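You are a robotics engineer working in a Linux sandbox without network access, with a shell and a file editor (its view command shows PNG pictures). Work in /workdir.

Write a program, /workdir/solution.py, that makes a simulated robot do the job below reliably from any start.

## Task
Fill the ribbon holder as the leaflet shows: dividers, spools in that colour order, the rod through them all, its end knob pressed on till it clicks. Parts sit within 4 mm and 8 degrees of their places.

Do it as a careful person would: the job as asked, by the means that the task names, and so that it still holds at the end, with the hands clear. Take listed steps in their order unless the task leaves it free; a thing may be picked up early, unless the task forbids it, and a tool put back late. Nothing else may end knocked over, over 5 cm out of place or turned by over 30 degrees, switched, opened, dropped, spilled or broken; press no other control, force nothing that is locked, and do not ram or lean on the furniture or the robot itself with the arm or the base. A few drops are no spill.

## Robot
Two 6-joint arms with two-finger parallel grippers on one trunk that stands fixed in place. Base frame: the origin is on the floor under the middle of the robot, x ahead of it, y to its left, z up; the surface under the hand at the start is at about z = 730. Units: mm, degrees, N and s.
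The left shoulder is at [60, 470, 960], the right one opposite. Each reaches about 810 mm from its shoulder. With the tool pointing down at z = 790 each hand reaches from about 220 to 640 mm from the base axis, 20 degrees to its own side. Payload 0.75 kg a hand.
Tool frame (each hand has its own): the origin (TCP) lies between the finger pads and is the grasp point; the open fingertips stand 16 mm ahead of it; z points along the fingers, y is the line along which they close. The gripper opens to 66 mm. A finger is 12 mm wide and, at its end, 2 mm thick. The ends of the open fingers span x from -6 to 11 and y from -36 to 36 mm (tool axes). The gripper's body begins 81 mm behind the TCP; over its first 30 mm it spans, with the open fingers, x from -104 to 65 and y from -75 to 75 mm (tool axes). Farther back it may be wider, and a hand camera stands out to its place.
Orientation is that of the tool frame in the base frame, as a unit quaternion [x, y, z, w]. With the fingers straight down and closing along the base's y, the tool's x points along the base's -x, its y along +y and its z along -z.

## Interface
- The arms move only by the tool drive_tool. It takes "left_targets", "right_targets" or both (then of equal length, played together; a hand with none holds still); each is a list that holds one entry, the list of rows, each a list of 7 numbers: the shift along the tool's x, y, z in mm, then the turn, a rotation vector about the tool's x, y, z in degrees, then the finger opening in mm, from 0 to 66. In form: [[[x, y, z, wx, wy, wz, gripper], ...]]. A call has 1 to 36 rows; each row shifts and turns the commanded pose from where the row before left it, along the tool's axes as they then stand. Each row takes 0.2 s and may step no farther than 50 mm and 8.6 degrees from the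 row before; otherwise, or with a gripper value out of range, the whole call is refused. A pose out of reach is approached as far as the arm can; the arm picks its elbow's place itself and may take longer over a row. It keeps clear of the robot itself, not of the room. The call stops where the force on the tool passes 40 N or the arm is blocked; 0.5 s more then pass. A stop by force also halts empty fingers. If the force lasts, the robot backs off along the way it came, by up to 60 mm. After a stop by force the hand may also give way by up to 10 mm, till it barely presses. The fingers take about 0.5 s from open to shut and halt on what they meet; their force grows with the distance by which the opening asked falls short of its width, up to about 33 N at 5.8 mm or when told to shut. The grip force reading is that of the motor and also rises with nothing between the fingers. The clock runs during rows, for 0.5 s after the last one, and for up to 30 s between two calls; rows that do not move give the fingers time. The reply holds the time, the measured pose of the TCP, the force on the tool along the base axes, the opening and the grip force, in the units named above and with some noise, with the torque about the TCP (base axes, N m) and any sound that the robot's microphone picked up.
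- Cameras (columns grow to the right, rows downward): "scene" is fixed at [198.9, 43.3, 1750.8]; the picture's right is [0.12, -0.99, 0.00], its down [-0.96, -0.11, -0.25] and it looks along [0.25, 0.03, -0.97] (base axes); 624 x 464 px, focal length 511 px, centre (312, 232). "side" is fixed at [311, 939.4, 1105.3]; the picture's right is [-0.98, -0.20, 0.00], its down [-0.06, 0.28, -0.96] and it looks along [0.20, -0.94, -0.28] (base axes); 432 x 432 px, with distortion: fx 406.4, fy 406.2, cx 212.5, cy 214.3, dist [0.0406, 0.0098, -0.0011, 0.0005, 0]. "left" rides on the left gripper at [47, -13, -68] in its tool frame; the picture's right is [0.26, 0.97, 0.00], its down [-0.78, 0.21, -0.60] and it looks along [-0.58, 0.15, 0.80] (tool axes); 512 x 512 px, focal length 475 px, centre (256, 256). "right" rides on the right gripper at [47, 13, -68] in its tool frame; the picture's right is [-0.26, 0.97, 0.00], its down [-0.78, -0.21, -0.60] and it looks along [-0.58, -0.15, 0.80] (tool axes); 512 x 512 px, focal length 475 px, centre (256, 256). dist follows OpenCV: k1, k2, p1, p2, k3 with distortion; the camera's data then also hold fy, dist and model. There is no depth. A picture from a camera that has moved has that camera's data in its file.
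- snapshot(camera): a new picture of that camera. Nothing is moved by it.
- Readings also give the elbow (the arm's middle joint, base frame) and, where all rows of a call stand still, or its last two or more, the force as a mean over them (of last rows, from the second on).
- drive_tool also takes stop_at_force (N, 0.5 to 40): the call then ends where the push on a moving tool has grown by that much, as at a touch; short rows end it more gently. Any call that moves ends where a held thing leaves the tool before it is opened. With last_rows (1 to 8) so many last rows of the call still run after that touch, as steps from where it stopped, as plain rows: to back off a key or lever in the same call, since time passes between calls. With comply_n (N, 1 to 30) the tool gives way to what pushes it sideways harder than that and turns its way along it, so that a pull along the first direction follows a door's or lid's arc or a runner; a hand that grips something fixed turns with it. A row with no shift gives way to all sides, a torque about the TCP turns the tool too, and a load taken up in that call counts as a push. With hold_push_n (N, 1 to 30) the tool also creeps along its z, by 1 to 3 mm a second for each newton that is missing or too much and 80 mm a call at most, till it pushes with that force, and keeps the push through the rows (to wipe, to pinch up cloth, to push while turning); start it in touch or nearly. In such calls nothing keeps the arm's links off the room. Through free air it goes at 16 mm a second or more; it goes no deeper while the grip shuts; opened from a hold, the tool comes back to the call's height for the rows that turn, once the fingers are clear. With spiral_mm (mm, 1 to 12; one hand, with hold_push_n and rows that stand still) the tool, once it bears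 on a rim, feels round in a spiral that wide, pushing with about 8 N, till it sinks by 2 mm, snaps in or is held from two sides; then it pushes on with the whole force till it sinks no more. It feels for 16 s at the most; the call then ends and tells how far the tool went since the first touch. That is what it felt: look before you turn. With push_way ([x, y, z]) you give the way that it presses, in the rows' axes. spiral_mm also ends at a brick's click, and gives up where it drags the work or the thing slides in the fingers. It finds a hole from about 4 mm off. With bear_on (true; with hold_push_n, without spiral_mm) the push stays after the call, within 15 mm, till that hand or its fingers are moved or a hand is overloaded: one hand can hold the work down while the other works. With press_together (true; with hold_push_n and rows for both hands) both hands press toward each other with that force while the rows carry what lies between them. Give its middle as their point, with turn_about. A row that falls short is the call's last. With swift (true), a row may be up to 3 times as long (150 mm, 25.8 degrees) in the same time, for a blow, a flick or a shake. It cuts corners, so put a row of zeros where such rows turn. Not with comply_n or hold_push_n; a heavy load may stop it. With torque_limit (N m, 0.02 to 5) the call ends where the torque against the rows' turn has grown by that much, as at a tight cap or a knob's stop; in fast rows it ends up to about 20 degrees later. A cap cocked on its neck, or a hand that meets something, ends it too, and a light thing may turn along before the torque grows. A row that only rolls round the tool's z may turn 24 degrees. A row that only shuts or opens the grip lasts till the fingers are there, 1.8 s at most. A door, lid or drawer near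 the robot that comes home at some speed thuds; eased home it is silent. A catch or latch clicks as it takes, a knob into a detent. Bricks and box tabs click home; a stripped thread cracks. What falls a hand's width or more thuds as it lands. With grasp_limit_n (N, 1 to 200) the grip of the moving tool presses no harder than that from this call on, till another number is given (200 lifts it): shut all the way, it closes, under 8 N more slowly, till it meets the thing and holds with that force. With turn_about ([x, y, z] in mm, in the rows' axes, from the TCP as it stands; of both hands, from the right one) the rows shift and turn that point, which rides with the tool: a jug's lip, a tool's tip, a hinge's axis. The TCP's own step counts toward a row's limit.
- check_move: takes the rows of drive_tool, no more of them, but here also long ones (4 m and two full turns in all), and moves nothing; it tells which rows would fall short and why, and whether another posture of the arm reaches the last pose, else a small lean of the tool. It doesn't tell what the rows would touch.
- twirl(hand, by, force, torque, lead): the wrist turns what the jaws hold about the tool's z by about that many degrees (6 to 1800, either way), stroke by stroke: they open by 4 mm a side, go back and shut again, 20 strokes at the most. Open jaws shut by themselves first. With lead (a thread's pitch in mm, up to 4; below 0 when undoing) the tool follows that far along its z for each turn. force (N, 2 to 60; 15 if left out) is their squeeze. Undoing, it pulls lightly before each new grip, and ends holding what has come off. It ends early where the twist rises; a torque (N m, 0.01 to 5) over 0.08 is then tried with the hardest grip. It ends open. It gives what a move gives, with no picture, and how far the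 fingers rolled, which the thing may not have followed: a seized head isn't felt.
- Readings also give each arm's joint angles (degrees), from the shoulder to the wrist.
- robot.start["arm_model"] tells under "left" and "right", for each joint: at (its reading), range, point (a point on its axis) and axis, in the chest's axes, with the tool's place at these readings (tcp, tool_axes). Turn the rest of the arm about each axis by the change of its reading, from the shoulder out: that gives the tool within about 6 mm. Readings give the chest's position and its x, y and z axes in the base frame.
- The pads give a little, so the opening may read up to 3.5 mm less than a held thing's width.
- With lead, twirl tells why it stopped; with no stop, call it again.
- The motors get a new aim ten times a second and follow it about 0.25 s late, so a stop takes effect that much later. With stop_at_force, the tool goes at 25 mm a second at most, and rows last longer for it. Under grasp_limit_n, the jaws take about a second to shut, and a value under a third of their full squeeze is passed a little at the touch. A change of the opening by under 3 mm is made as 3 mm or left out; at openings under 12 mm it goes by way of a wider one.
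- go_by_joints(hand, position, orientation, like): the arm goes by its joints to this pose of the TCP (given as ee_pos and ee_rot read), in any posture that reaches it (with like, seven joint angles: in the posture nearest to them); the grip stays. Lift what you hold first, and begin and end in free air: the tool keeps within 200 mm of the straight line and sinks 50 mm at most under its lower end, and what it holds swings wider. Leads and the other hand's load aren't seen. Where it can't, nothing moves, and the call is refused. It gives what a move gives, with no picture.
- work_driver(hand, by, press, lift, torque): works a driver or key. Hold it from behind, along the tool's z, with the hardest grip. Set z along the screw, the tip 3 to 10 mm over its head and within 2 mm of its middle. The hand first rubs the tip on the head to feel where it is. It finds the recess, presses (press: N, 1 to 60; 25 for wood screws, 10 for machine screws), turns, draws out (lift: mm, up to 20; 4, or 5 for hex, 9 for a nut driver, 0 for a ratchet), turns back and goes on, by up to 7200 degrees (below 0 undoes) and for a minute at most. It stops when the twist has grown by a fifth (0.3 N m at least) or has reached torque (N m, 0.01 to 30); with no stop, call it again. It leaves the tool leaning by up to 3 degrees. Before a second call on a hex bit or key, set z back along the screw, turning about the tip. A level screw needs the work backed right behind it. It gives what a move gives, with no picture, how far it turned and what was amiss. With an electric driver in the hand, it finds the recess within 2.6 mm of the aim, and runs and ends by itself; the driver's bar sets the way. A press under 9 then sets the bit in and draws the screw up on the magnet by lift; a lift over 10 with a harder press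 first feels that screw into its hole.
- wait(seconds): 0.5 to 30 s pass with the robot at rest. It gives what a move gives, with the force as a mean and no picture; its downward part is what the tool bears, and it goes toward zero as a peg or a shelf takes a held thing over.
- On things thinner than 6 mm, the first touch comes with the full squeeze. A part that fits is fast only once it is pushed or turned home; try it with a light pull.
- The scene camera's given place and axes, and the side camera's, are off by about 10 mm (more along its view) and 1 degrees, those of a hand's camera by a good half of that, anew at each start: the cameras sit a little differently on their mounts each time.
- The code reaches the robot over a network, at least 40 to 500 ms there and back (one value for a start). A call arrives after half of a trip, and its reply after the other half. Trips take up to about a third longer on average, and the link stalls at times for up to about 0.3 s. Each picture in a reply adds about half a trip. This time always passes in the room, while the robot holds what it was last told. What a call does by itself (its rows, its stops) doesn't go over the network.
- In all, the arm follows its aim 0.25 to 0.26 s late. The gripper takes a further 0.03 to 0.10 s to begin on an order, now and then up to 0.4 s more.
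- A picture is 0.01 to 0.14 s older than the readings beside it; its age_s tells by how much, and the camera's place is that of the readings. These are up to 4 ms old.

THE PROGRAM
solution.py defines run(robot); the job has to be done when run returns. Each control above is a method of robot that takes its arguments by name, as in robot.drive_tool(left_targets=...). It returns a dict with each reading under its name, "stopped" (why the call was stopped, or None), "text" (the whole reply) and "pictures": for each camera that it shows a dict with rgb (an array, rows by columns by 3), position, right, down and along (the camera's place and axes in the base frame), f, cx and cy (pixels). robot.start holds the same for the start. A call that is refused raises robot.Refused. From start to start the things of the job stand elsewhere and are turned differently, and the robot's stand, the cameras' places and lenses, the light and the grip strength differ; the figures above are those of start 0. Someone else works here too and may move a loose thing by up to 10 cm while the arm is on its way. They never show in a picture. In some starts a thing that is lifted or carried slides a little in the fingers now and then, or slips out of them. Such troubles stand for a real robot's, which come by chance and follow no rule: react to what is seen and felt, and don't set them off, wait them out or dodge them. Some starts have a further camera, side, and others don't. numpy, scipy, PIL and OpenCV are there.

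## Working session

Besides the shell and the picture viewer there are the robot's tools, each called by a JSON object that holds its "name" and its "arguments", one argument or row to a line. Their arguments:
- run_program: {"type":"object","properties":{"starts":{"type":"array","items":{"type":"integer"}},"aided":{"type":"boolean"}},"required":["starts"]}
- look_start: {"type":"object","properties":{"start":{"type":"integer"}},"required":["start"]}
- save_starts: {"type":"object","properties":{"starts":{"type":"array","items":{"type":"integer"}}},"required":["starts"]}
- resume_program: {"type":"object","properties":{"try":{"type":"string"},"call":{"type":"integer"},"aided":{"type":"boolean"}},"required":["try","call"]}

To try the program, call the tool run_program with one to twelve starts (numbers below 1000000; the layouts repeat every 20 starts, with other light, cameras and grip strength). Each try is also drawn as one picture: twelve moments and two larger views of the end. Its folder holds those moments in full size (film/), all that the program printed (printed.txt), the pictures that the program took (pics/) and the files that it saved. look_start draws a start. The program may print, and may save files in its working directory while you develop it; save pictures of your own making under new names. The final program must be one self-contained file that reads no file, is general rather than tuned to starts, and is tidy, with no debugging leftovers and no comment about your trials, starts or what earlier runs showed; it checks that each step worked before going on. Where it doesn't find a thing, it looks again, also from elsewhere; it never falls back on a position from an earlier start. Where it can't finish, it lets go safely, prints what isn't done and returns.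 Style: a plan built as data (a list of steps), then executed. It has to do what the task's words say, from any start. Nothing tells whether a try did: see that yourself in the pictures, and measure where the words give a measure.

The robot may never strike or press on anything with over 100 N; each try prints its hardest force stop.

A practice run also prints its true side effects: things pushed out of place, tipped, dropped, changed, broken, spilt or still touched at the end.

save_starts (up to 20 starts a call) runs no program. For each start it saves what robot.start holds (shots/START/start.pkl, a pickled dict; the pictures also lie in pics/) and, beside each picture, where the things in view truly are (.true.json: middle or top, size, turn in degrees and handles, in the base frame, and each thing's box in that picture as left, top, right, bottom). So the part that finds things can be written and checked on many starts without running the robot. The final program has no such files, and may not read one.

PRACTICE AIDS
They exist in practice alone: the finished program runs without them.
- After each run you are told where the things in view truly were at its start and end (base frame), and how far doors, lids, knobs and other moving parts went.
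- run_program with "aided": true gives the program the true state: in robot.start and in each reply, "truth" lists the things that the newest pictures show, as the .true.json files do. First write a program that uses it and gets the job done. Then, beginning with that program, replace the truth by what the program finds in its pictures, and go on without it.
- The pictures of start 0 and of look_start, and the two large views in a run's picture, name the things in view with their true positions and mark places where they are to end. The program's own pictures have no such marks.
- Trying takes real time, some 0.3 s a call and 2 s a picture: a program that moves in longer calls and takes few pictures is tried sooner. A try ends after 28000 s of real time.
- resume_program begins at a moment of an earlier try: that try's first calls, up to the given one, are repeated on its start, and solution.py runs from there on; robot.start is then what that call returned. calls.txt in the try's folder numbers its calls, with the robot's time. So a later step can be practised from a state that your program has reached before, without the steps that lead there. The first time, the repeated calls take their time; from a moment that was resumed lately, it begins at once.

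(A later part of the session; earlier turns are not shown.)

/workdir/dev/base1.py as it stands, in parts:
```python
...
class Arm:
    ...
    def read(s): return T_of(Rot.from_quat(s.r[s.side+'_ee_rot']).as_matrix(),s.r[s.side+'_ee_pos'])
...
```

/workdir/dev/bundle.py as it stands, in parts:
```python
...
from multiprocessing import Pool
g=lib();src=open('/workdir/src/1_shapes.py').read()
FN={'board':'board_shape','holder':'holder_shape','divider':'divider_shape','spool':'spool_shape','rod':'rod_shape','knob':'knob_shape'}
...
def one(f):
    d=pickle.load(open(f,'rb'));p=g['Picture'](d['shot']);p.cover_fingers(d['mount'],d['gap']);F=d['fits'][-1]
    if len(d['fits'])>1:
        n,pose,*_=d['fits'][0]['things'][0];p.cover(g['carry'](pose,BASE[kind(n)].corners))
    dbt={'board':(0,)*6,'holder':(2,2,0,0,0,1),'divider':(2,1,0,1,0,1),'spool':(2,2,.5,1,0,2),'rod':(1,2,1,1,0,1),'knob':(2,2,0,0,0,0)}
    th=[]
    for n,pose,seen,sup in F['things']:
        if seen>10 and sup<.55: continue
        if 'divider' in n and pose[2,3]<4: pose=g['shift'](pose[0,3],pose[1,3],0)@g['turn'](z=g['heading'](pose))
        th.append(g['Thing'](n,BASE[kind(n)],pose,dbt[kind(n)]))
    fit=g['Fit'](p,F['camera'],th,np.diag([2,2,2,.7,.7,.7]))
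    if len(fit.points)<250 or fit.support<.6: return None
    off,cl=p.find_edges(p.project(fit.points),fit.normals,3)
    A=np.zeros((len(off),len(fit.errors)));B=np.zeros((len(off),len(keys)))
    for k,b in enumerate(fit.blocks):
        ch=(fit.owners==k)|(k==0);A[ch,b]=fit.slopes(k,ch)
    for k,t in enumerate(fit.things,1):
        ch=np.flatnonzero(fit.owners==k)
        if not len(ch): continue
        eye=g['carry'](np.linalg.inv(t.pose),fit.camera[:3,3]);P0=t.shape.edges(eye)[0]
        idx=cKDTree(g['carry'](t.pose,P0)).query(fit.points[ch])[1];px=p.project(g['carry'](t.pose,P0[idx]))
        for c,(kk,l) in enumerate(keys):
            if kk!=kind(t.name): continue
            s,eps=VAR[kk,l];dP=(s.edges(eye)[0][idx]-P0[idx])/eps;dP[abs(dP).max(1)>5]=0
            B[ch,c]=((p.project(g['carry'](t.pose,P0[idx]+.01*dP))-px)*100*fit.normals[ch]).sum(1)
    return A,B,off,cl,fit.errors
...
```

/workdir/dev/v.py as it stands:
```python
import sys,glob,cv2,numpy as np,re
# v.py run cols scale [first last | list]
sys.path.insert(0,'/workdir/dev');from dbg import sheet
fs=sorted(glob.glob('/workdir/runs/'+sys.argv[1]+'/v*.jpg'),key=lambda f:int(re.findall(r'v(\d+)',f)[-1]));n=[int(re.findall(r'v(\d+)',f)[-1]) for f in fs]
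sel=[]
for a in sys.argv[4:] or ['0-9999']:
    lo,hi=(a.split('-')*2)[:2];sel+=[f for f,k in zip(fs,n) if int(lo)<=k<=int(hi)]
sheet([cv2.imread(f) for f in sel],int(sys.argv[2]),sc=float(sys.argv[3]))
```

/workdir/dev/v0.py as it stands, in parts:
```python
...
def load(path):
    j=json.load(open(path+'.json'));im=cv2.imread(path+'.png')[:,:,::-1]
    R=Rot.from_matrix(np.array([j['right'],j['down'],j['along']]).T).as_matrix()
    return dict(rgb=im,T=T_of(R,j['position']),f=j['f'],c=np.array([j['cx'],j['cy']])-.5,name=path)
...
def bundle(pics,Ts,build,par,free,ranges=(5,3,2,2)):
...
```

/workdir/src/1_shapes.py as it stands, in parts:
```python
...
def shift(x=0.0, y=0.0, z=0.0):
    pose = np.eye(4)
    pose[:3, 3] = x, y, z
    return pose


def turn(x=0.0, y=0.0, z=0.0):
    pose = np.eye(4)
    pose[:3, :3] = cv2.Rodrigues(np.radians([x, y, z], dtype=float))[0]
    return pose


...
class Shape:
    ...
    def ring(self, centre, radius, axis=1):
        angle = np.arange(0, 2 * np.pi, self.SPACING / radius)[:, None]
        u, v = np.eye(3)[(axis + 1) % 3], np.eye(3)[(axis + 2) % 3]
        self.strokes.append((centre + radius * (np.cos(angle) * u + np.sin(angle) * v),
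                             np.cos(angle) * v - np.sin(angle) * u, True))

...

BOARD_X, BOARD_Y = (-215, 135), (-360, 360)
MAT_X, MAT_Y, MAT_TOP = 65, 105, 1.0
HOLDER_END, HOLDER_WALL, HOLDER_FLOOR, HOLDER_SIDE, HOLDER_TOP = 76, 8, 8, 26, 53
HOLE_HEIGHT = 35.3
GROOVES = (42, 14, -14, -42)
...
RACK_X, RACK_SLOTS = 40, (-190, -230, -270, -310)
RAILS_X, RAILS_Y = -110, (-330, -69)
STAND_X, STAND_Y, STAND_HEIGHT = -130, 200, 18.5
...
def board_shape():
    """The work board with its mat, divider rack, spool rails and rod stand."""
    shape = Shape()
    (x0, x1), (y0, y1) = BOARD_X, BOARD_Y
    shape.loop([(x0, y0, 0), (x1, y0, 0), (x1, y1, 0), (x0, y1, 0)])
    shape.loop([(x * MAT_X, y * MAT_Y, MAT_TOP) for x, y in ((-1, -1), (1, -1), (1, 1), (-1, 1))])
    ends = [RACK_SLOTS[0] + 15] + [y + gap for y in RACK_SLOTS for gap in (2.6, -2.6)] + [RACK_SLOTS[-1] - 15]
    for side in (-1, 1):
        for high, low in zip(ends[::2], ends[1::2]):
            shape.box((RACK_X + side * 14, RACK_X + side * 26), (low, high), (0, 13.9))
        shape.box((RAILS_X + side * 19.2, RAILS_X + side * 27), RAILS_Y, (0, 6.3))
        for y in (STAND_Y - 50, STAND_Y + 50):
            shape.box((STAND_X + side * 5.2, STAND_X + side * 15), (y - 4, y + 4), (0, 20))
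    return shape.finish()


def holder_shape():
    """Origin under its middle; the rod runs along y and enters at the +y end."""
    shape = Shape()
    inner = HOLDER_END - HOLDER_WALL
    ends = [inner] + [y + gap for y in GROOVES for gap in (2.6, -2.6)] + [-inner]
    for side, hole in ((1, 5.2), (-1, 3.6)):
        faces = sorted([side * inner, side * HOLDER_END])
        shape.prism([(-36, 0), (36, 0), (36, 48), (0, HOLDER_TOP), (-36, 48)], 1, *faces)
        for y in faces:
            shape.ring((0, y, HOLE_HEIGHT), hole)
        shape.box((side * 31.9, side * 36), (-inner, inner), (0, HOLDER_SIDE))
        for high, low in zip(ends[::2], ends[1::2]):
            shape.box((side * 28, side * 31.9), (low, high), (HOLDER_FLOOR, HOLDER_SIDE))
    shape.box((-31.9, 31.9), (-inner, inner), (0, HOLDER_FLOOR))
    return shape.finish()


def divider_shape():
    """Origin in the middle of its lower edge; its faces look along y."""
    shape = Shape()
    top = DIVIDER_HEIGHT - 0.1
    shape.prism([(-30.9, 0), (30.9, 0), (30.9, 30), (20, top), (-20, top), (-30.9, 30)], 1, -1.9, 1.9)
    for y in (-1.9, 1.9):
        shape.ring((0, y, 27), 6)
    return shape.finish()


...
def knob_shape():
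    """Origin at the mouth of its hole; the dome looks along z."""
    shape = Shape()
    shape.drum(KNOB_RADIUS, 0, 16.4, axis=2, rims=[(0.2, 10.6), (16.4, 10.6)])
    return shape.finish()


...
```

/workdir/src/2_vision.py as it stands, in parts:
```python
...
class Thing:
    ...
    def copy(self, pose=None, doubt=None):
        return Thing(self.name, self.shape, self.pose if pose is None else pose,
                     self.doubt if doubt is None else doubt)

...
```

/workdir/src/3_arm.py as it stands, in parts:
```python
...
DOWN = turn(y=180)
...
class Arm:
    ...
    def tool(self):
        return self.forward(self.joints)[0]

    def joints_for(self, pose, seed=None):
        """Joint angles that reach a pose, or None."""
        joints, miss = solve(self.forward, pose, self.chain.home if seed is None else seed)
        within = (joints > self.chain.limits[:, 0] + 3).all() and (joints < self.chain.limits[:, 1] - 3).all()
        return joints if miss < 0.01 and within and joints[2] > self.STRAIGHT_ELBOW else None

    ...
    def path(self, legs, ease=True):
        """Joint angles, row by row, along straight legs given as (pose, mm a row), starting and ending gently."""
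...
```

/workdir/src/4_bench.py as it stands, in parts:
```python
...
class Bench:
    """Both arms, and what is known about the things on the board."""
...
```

View /workdir/start0/pics/000_scene.png

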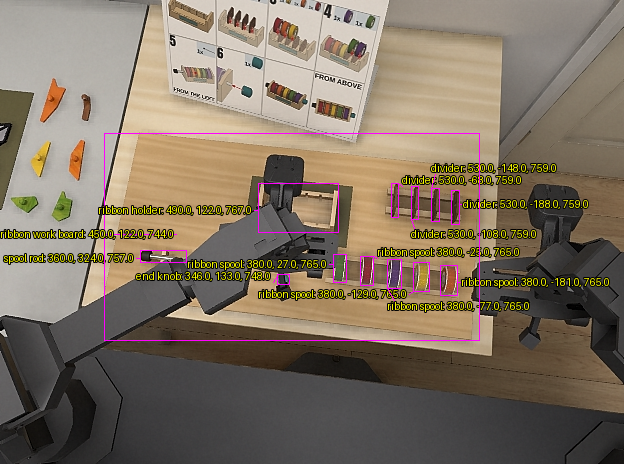

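```bash
cd /workdir; ls shots | head -30; python3 - <<'E'
import json
d=json.load(open('/workdir/shots/0/pics/000_scene.true.json')) if __import__('os').path.exists('/workdir/shots/0/pics/000_scene.true.json') else None
import glob
if d is None: print(glob.glob('/workdir/shots/0/**',recursive=True))
else:
    for t in (d if isinstance(d,list) else d.get('things',d)): print(t)
E
cat runs/014_start0/printed.txt | head -60
```

```text
0
1
10
11
12
13
14
15
16
17
18
19
2
3
4
5
6
7
8
9
{'name': 'ribbon spool', 'centre': [380.0, -25.0, 765.0], 'size': [53.0, 53.0, 18.0], 'yaw': 0.0, 'tilt': 90, 'foot_top_z': [739.0, 792.0], 'box': [360, 256, 373, 285]}
{'name': 'ribbon spool', 'centre': [380.0, -181.0, 765.0], 'size': [53.0, 53.0, 18.0], 'yaw': 0.0, 'tilt': 90, 'foot_top_z': [739.0, 792.0], 'box': [440, 265, 457, 295]}
{'name': 'ribbon spool', 'centre': [380.0, -129.0, 765.0], 'size': [53.0, 53.0, 18.0], 'yaw': 0.0, 'tilt': 90, 'foot_top_z': [739.0, 792.0], 'box': [413, 262, 429, 291]}
{'name': 'ribbon spool', 'centre': [380.0, 27.0, 765.0], 'size': [53.0, 53.0, 18.0], 'yaw': 0.0, 'tilt': 90, 'foot_top_z': [739.0, 792.0], 'box': [333, 254, 346, 282]}
{'name': 'ribbon spool', 'centre': [380.0, -77.0, 765.0], 'size': [53.0, 53.0, 18.0], 'yaw': 0.0, 'tilt': 90, 'foot_top_z': [739.0, 792.0], 'box': [387, 259, 401, 288]}
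{'name': 'divider', 'centre': [530.0, -68.0, 759.0], 'size': [4.0, 62.0, 41.0], 'yaw': -90.0, 'tilt': 0, 'foot_top_z': [739.0, 780.0], 'box': [391, 183, 398, 217]}
{'name': 'divider', 'centre': [530.0, -108.0, 759.0], 'size': [4.0, 62.0, 41.0], 'yaw': -90.0, 'tilt': 0, 'foot_top_z': [739.0, 780.0], 'box': [411, 186, 418, 219]}
{'name': 'divider', 'centre': [530.0, -148.0, 759.0], 'size': [4.0, 62.0, 41.0], 'yaw': -90.0, 'tilt': 0, 'foot_top_z': [739.0, 780.0], 'box': [431, 188, 439, 221]}
{'name': 'divider', 'centre': [530.0, -188.0, 759.0], 'size': [4.0, 62.0, 41.0], 'yaw': -90.0, 'tilt': 0, 'foot_top_z': [739.0, 780.0], 'box': [451, 190, 459, 224]}
{'name': 'spool rod', 'centre': [360.0, 324.0, 757.0], 'size': [22.0, 22.0, 182.0], 'yaw': -179.0, 'tilt': 90, 'foot_top_z': [746.0, 768.0], 'box': [140, 250, 186, 262]}
{'name': 'end knob', 'centre': [346.0, 133.0, 748.0], 'size': [22.0, 22.0, 18.0], 'yaw': 7.0, 'tilt': 0, 'foot_top_z': [739.0, 757.0], 'box': [277, 274, 289, 284]}
{'name': 'ribbon work board', 'centre': [450.0, 122.0, 744.0], 'size': [720.0, 350.0, 29.0], 'yaw': -90.0, 'tilt': 0, 'foot_top_z': [730.0, 759.0], 'box': [104, 133, 479, 340]}
{'name': 'ribbon holder', 'centre': [490.0, 122.0, 767.0], 'size': [152.0, 72.0, 53.0], 'yaw': -90.0, 'tilt': 0, 'foot_top_z': [740.0, 793.0], 'box': [258, 183, 338, 232]}
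```

```bash
cd /workdir; python3 - <<'E'
s=open('src/1_shapes.py').read()
for a,b in [('BOARD_X, BOARD_Y = (-215, 135), (-360, 360)','BOARD_X, BOARD_Y = (-215, 133.5), (-360, 360)'),
('MAT_X, MAT_Y, MAT_TOP = 65, 105, 1.0','MAT_X, MAT_Y, MAT_TOP = 65.4, 105, 0.5'),
('= 76, 8, 8, 26, 53','= 76, 7.8, 7.7, 25.6, 52.9'),('HOLE_HEIGHT = 35.3','HOLE_HEIGHT = 34.9'),
('for gap in (2.6, -2.6)] + [RACK_SLOTS[-1] - 15]','for gap in (2.8, -2.8)] + [RACK_SLOTS[-1] - 15]'),('(0, 13.9)','(0, 13.8)'),
('side * 19.2, RAILS_X + side * 27)','side * 19.4, RAILS_X + side * 28.1)'),('(-330, -69)','(-330, -70)'),
('((1, 5.2), (-1, 3.6))','((1, 5.4), (-1, 3.7))'),('(36, 48), (0, HOLDER_TOP), (-36, 48)','(36, 47.8), (0, HOLDER_TOP), (-36, 47.8)'),
('[(-30.9, 0), (30.9, 0), (30.9, 30), (20, top), (-20, top), (-30.9, 30)], 1, -1.9, 1.9)','[(-30.9, 0), (30.9, 0), (30.9, 29.7), (20, top), (-20, top), (-30.9, 29.7)], 1, -1.95, 1.95)'),
('for y in (-1.9, 1.9):\n        shape.ring((0, y, 27), 6)','for y in (-1.95, 1.95):\n        shape.ring((0, y, 27), 6.2)'),('DIVIDER_HEIGHT - 0.1','DIVIDER_HEIGHT - 0.2'),
('0, 16.4, axis=2, rims=[(0.2, 10.6), (16.4, 10.6)]','0, 16.7, axis=2, rims=[(0.2, 10.6), (16.7, 10.6)]')]:
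    assert a in s,a
    s=s.replace(a,b)
open('src/1_shapes.py','w').write(s)
s=open('dev/bundle.py').read()
s=s.replace("        th.append(g['Thing']","        if n=='holder': pose=pose.copy();pose[2,3]=g['MAT_TOP']\n        th.append(g['Thing']")
open('dev/bundle.py','w').write(s)
E
cat > dev/par.json <<'E'
{"board":["BOARD_X.0","BOARD_X.1","MAT_X","MAT_Y","MAT_TOP","2.8","14","26","13.8","19.4","28.1","6.3","RAILS_Y.0","RAILS_Y.1","RAILS_X","5.2","20"],
"holder":["36","47.8","HOLDER_TOP","HOLDER_WALL","HOLDER_FLOOR","HOLDER_SIDE","31.9","28","2.6","HOLE_HEIGHT","5.4","3.7"],
"divider":["30.9","29.7","20","DIVIDER_HEIGHT","1.95","27","6.2"],
"spool":["SPOOL_RADIUS","SPOOL_HALF","25.8","22.9","15","7.9"],
"knob":["KNOB_RADIUS","16.7","10.6"]}
E
time python3 dev/bundle.py '014_*/k0[0-4]*.pkl' '013_*/k0[0-4]*.pkl'
```

```text
54 49
inliers 0.896
inliers 0.934
inliers 0.935
inliers 0.935
inliers 0.934
inliers 0.934
board BOARD_X.0-0.18(0.07) BOARD_X.1-0.37(0.08) MAT_X-0.07(0.04) MAT_Y-0.03(0.04) MAT_TOP-0.17(0.04) 2.8+0.06(0.02) 14-0.04(0.02) 26+0.01(0.02) 13.8-0.04(0.02) 19.4-0.14(0.02) 28.1+0.74(0.02) 6.3-0.02(0.02) RAILS_Y.0+0.17(0.14) RAILS_Y.1-0.09(0.07) RAILS_X+0.20(0.05) 5.2+0.00(0.50) 20+0.00(0.50)
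holder 36+0.14(0.02) 47.8-0.37(0.04) HOLDER_TOP-0.24(0.05) HOLDER_WALL-0.00(0.01) HOLDER_FLOOR-0.46(0.03) HOLDER_SIDE-0.48(0.03) 31.9-0.00(0.02) 28-0.03(0.02) 2.6+0.02(0.01) HOLE_HEIGHT-0.37(0.10) 5.4+0.02(0.07) 3.7-0.12(0.15)
divider 30.9-0.10(0.05) 29.7-0.01(0.07) 20-0.10(0.05) DIVIDER_HEIGHT-0.09(0.06) 1.95+0.02(0.00) 27-0.18(0.07) 6.2-0.01(0.04)
spool SPOOL_RADIUS-0.03(0.02) SPOOL_HALF+0.03(0.01) 25.8-0.05(0.03) 22.9-0.10(0.03) 15-0.05(0.03) 7.9-0.03(0.01)
knob KNOB_RADIUS-0.02(0.08) 16.7+0.16(0.32) 10.6-0.07(0.05)
real	0m15.969s
user	0m27.190s
sys	0m0.621s
```

```bash
cd /workdir; python3 dev/v.py 014_start0 4 0.75 9-41
```

```text
(no output)
```

View /workdir/tmp/a.png

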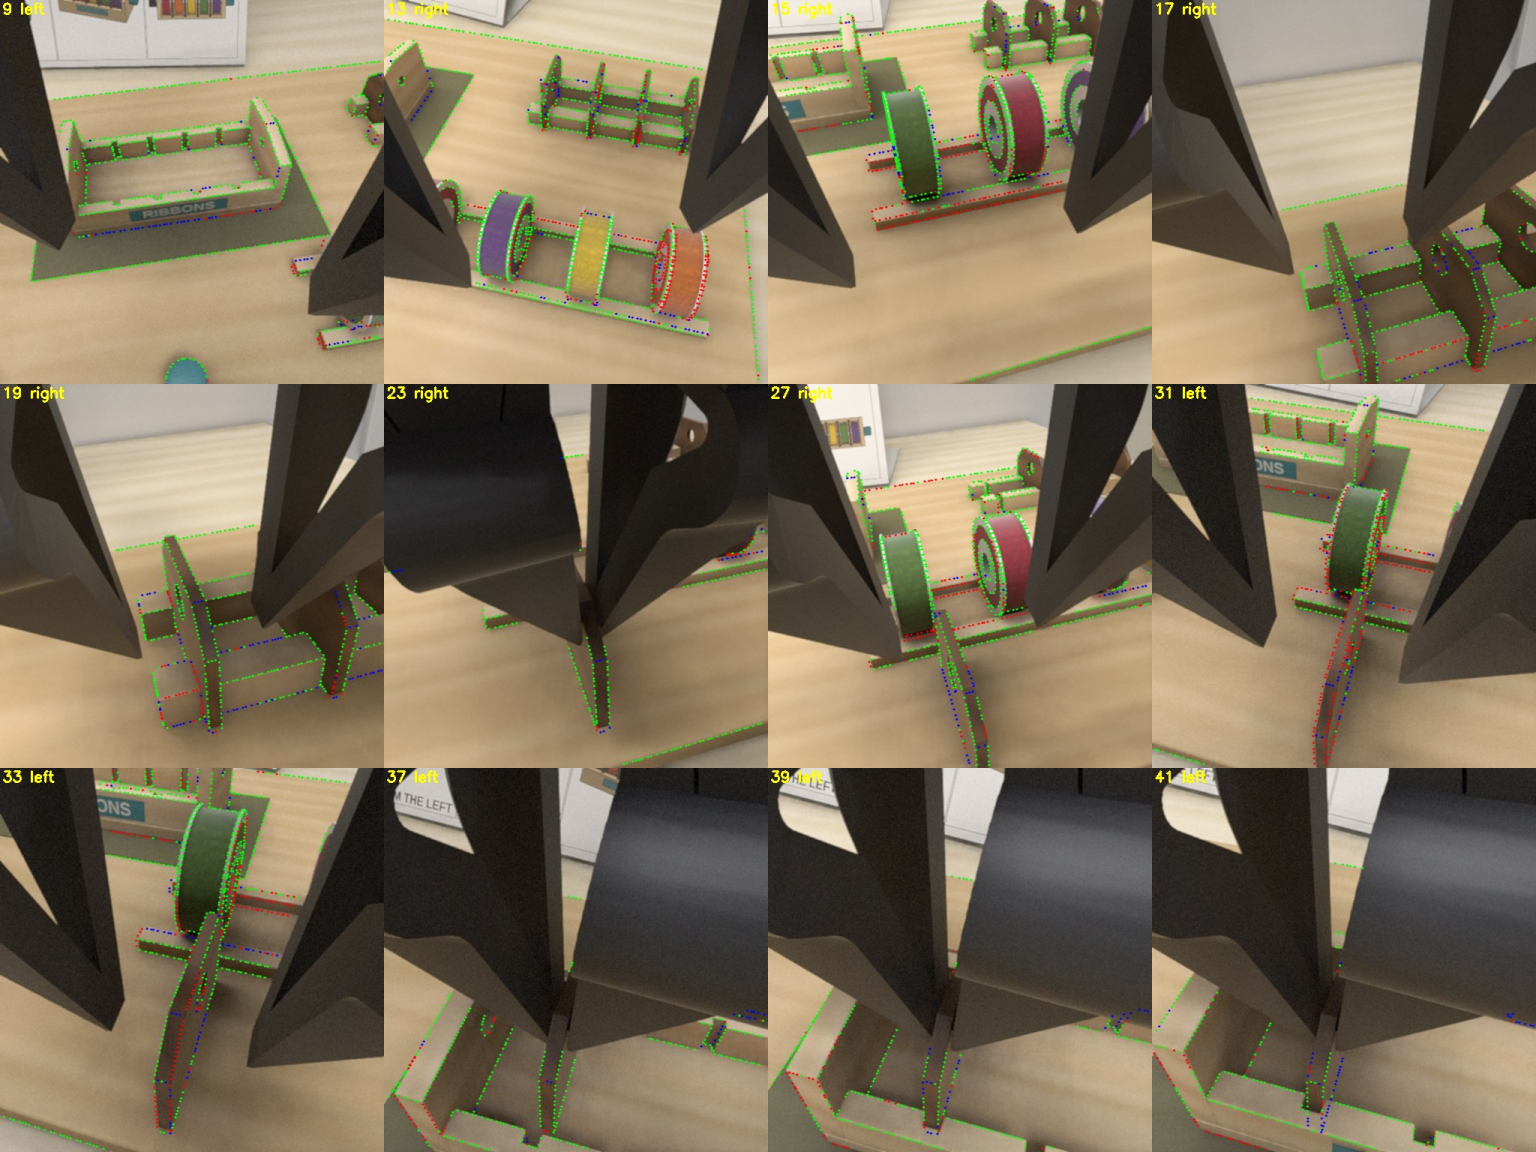

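```bash
cd /workdir; python3 - <<'E'
s=open('src/1_shapes.py').read()
for a,b in [('(-215, 133.5)','(-215.2, 133)'),('65.4, 105, 0.5','65.4, 105, 0.3'),
('= 76, 7.8, 7.7, 25.6, 52.9','= 76, 7.8, 7.4, 25.3, 52.8'),('HOLE_HEIGHT = 34.9','HOLE_HEIGHT = 34.6'),
('side * 19.4, RAILS_X + side * 28.1)','side * 19.2, RAILS_X + side * 29)'),('(36, 47.8), (0, HOLDER_TOP), (-36, 47.8)','(36, 47.6), (0, HOLDER_TOP), (-36, 47.6)'),('(-1, 3.7)','(-1, 3.6)')]:
    assert a in s,a
    s=s.replace(a,b)
open('src/1_shapes.py','w').write(s)
E
cat > dev/reach.py <<'E'
import sys;sys.path.insert(0,'/workdir/dev');from dbg import *
g=lib();globals().update({k:v for k,v in g.items() if not k.startswith('__')})
class R: pass
LAY={0:(490,122),1:(440,172),3:(440,22),4:(540,122),5:(440,122),6:(490,72),10:(440,-28),12:(490,172)}
def bench_for(n):
    r=R();r.start=pickle.load(open('/workdir/shots/%d/start.pkl'%n,'rb'));b=Bench(r)
    for a in b.arms: a.base=shift(-LAY[n][0],-LAY[n][1],-739)
    return b
def elbow(a,p,seed=None):
    j=a.joints_for(p,seed);return '--' if j is None else '%2d'%j[2]
if __name__=='__main__':
    b=bench_for(0);print(b.left.chain.limits.T,b.right.chain.limits.T);print(b.left.chain.points,b.left.chain.tool[:3,3], b.left.chain.home,b.right.chain.home)
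    for n in LAY:
        b=bench_for(n);print('layout',n,LAY[n])
        for a in b.arms:
            pts=[(-14,42,70),(-14,-42,70),(0,-56,90),(26,-190,43),(26,-310,43)]+[(-110,-95-52*k,60) for k in range(5)]
            print(' ',a.side[0],' | '.join(' '.join(elbow(a,shift(*p)@turn(y=-l)@DOWN) for l in (10,20,30)) for p in pts))
E
python3 dev/reach.py
```

```text
[[-175. -104.    2. -175. -105. -175.]
 [ 175.   70.  178.  175.  126.  175.]] [[-175. -104.    2. -175. -105. -175.]
 [ 175.   70.  178.  175.  126.  175.]]
[[  60.1  470.1  912.1]
 [  60.1  470.1  960.1]
 [ 151.3  352.3 1227.2]
 [ 273.8  194.2 1223.9]
 [ 335.   115.2 1222.2]
 [ 333.9  116.5 1117.5]] [ 332.9  117.6 1022.5] [52.24 17.92 73.04  0.06 89.98 52.03] [49.63  2.35 82.27 -0.01 96.29 49.41]
layout 0 (490, 122)
  l 82 91 97 | 61 71 79 | 51 62 71 | -- -- -- | -- -- -- | 69 76 81 | 49 58 64 | -- -- 37 | -- -- -- | -- -- --
  r -- -- -- | -- -- -- | -- -- -- | 43 56 66 | 77 86 94 | 48 57 63 | 69 75 81 | 84 90 95 | 96 102 107 | 106 112 117
layout 1 (440, 172)
  l 103 110 115 | 87 94 100 | 80 87 94 | -- 34 47 | -- -- -- | 92 97 101 | 78 83 87 | 60 66 70 | -- 40 47 | -- -- --
  r -- -- -- | -- -- -- | -- -- -- | 41 53 62 | 80 88 94 | 31 42 49 | 61 67 71 | 79 84 88 | 93 97 101 | 105 109 113
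layout 3 (440, 22)
  l 70 78 84 | 34 48 56 | -- 32 45 | -- -- -- | -- -- -- | 34 44 51 | -- -- -- | -- -- -- | -- -- -- | -- -- --
  r -- -- -- | 55 64 71 | 56 65 72 | 86 94 100 | 104 112 119 | 91 96 100 | 103 108 112 | 114 119 123 | 123 128 132 | 130 136 141
layout 4 (540, 122)
  l 68 78 87 | 42 56 67 | -- 45 57 | -- -- -- | -- -- -- | 57 66 73 | -- 44 54 | -- -- -- | -- -- -- | -- -- --
  r -- -- -- | -- -- -- | -- -- -- | -- 33 50 | 61 72 81 | -- 43 53 | 56 65 72 | 73 81 87 | 86 93 99 | 96 103 109
layout 5 (440, 122)
  l 94 101 107 | 75 82 88 | 66 75 82 | -- -- -- | -- -- -- | 78 84 88 | 61 67 71 | 31 42 49 | -- -- -- | -- -- --
  r -- -- -- | -- -- -- | -- -- -- | 61 71 78 | 90 98 104 | 60 66 70 | 78 83 87 | 92 97 101 | 104 109 113 | 114 119 123
layout 6 (490, 72)
  l 71 80 87 | 41 55 64 | -- 42 54 | -- -- -- | -- -- -- | 50 58 65 | -- -- 39 | -- -- -- | -- -- -- | -- -- --
  r -- -- -- | -- -- 35 | -- -- 38 | 61 71 79 | 85 94 102 | 68 75 80 | 83 89 94 | 95 101 106 | 106 112 117 | 114 121 126
layout 10 (440, -28)
  l 53 62 69 | -- -- -- | -- -- -- | -- -- -- | -- -- -- | -- -- -- | -- -- -- | -- -- -- | -- -- -- | -- -- --
  r 38 51 59 | 72 80 86 | 72 80 86 | 95 103 109 | 109 117 124 | 103 108 111 | 113 118 122 | 122 128 132 | 130 136 141 | 137 143 148
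layout 12 (490, 172)
  l 91 99 106 | 75 84 91 | 67 76 84 | -- -- -- | -- -- -- | 84 90 95 | 69 75 81 | 48 57 63 | -- -- 36 | -- -- --
  r -- -- -- | -- -- -- | -- -- -- | -- -- 47 | 66 76 84 | -- -- 37 | 49 58 64 | 69 76 81 | 84 90 95 | 96 102 107
```

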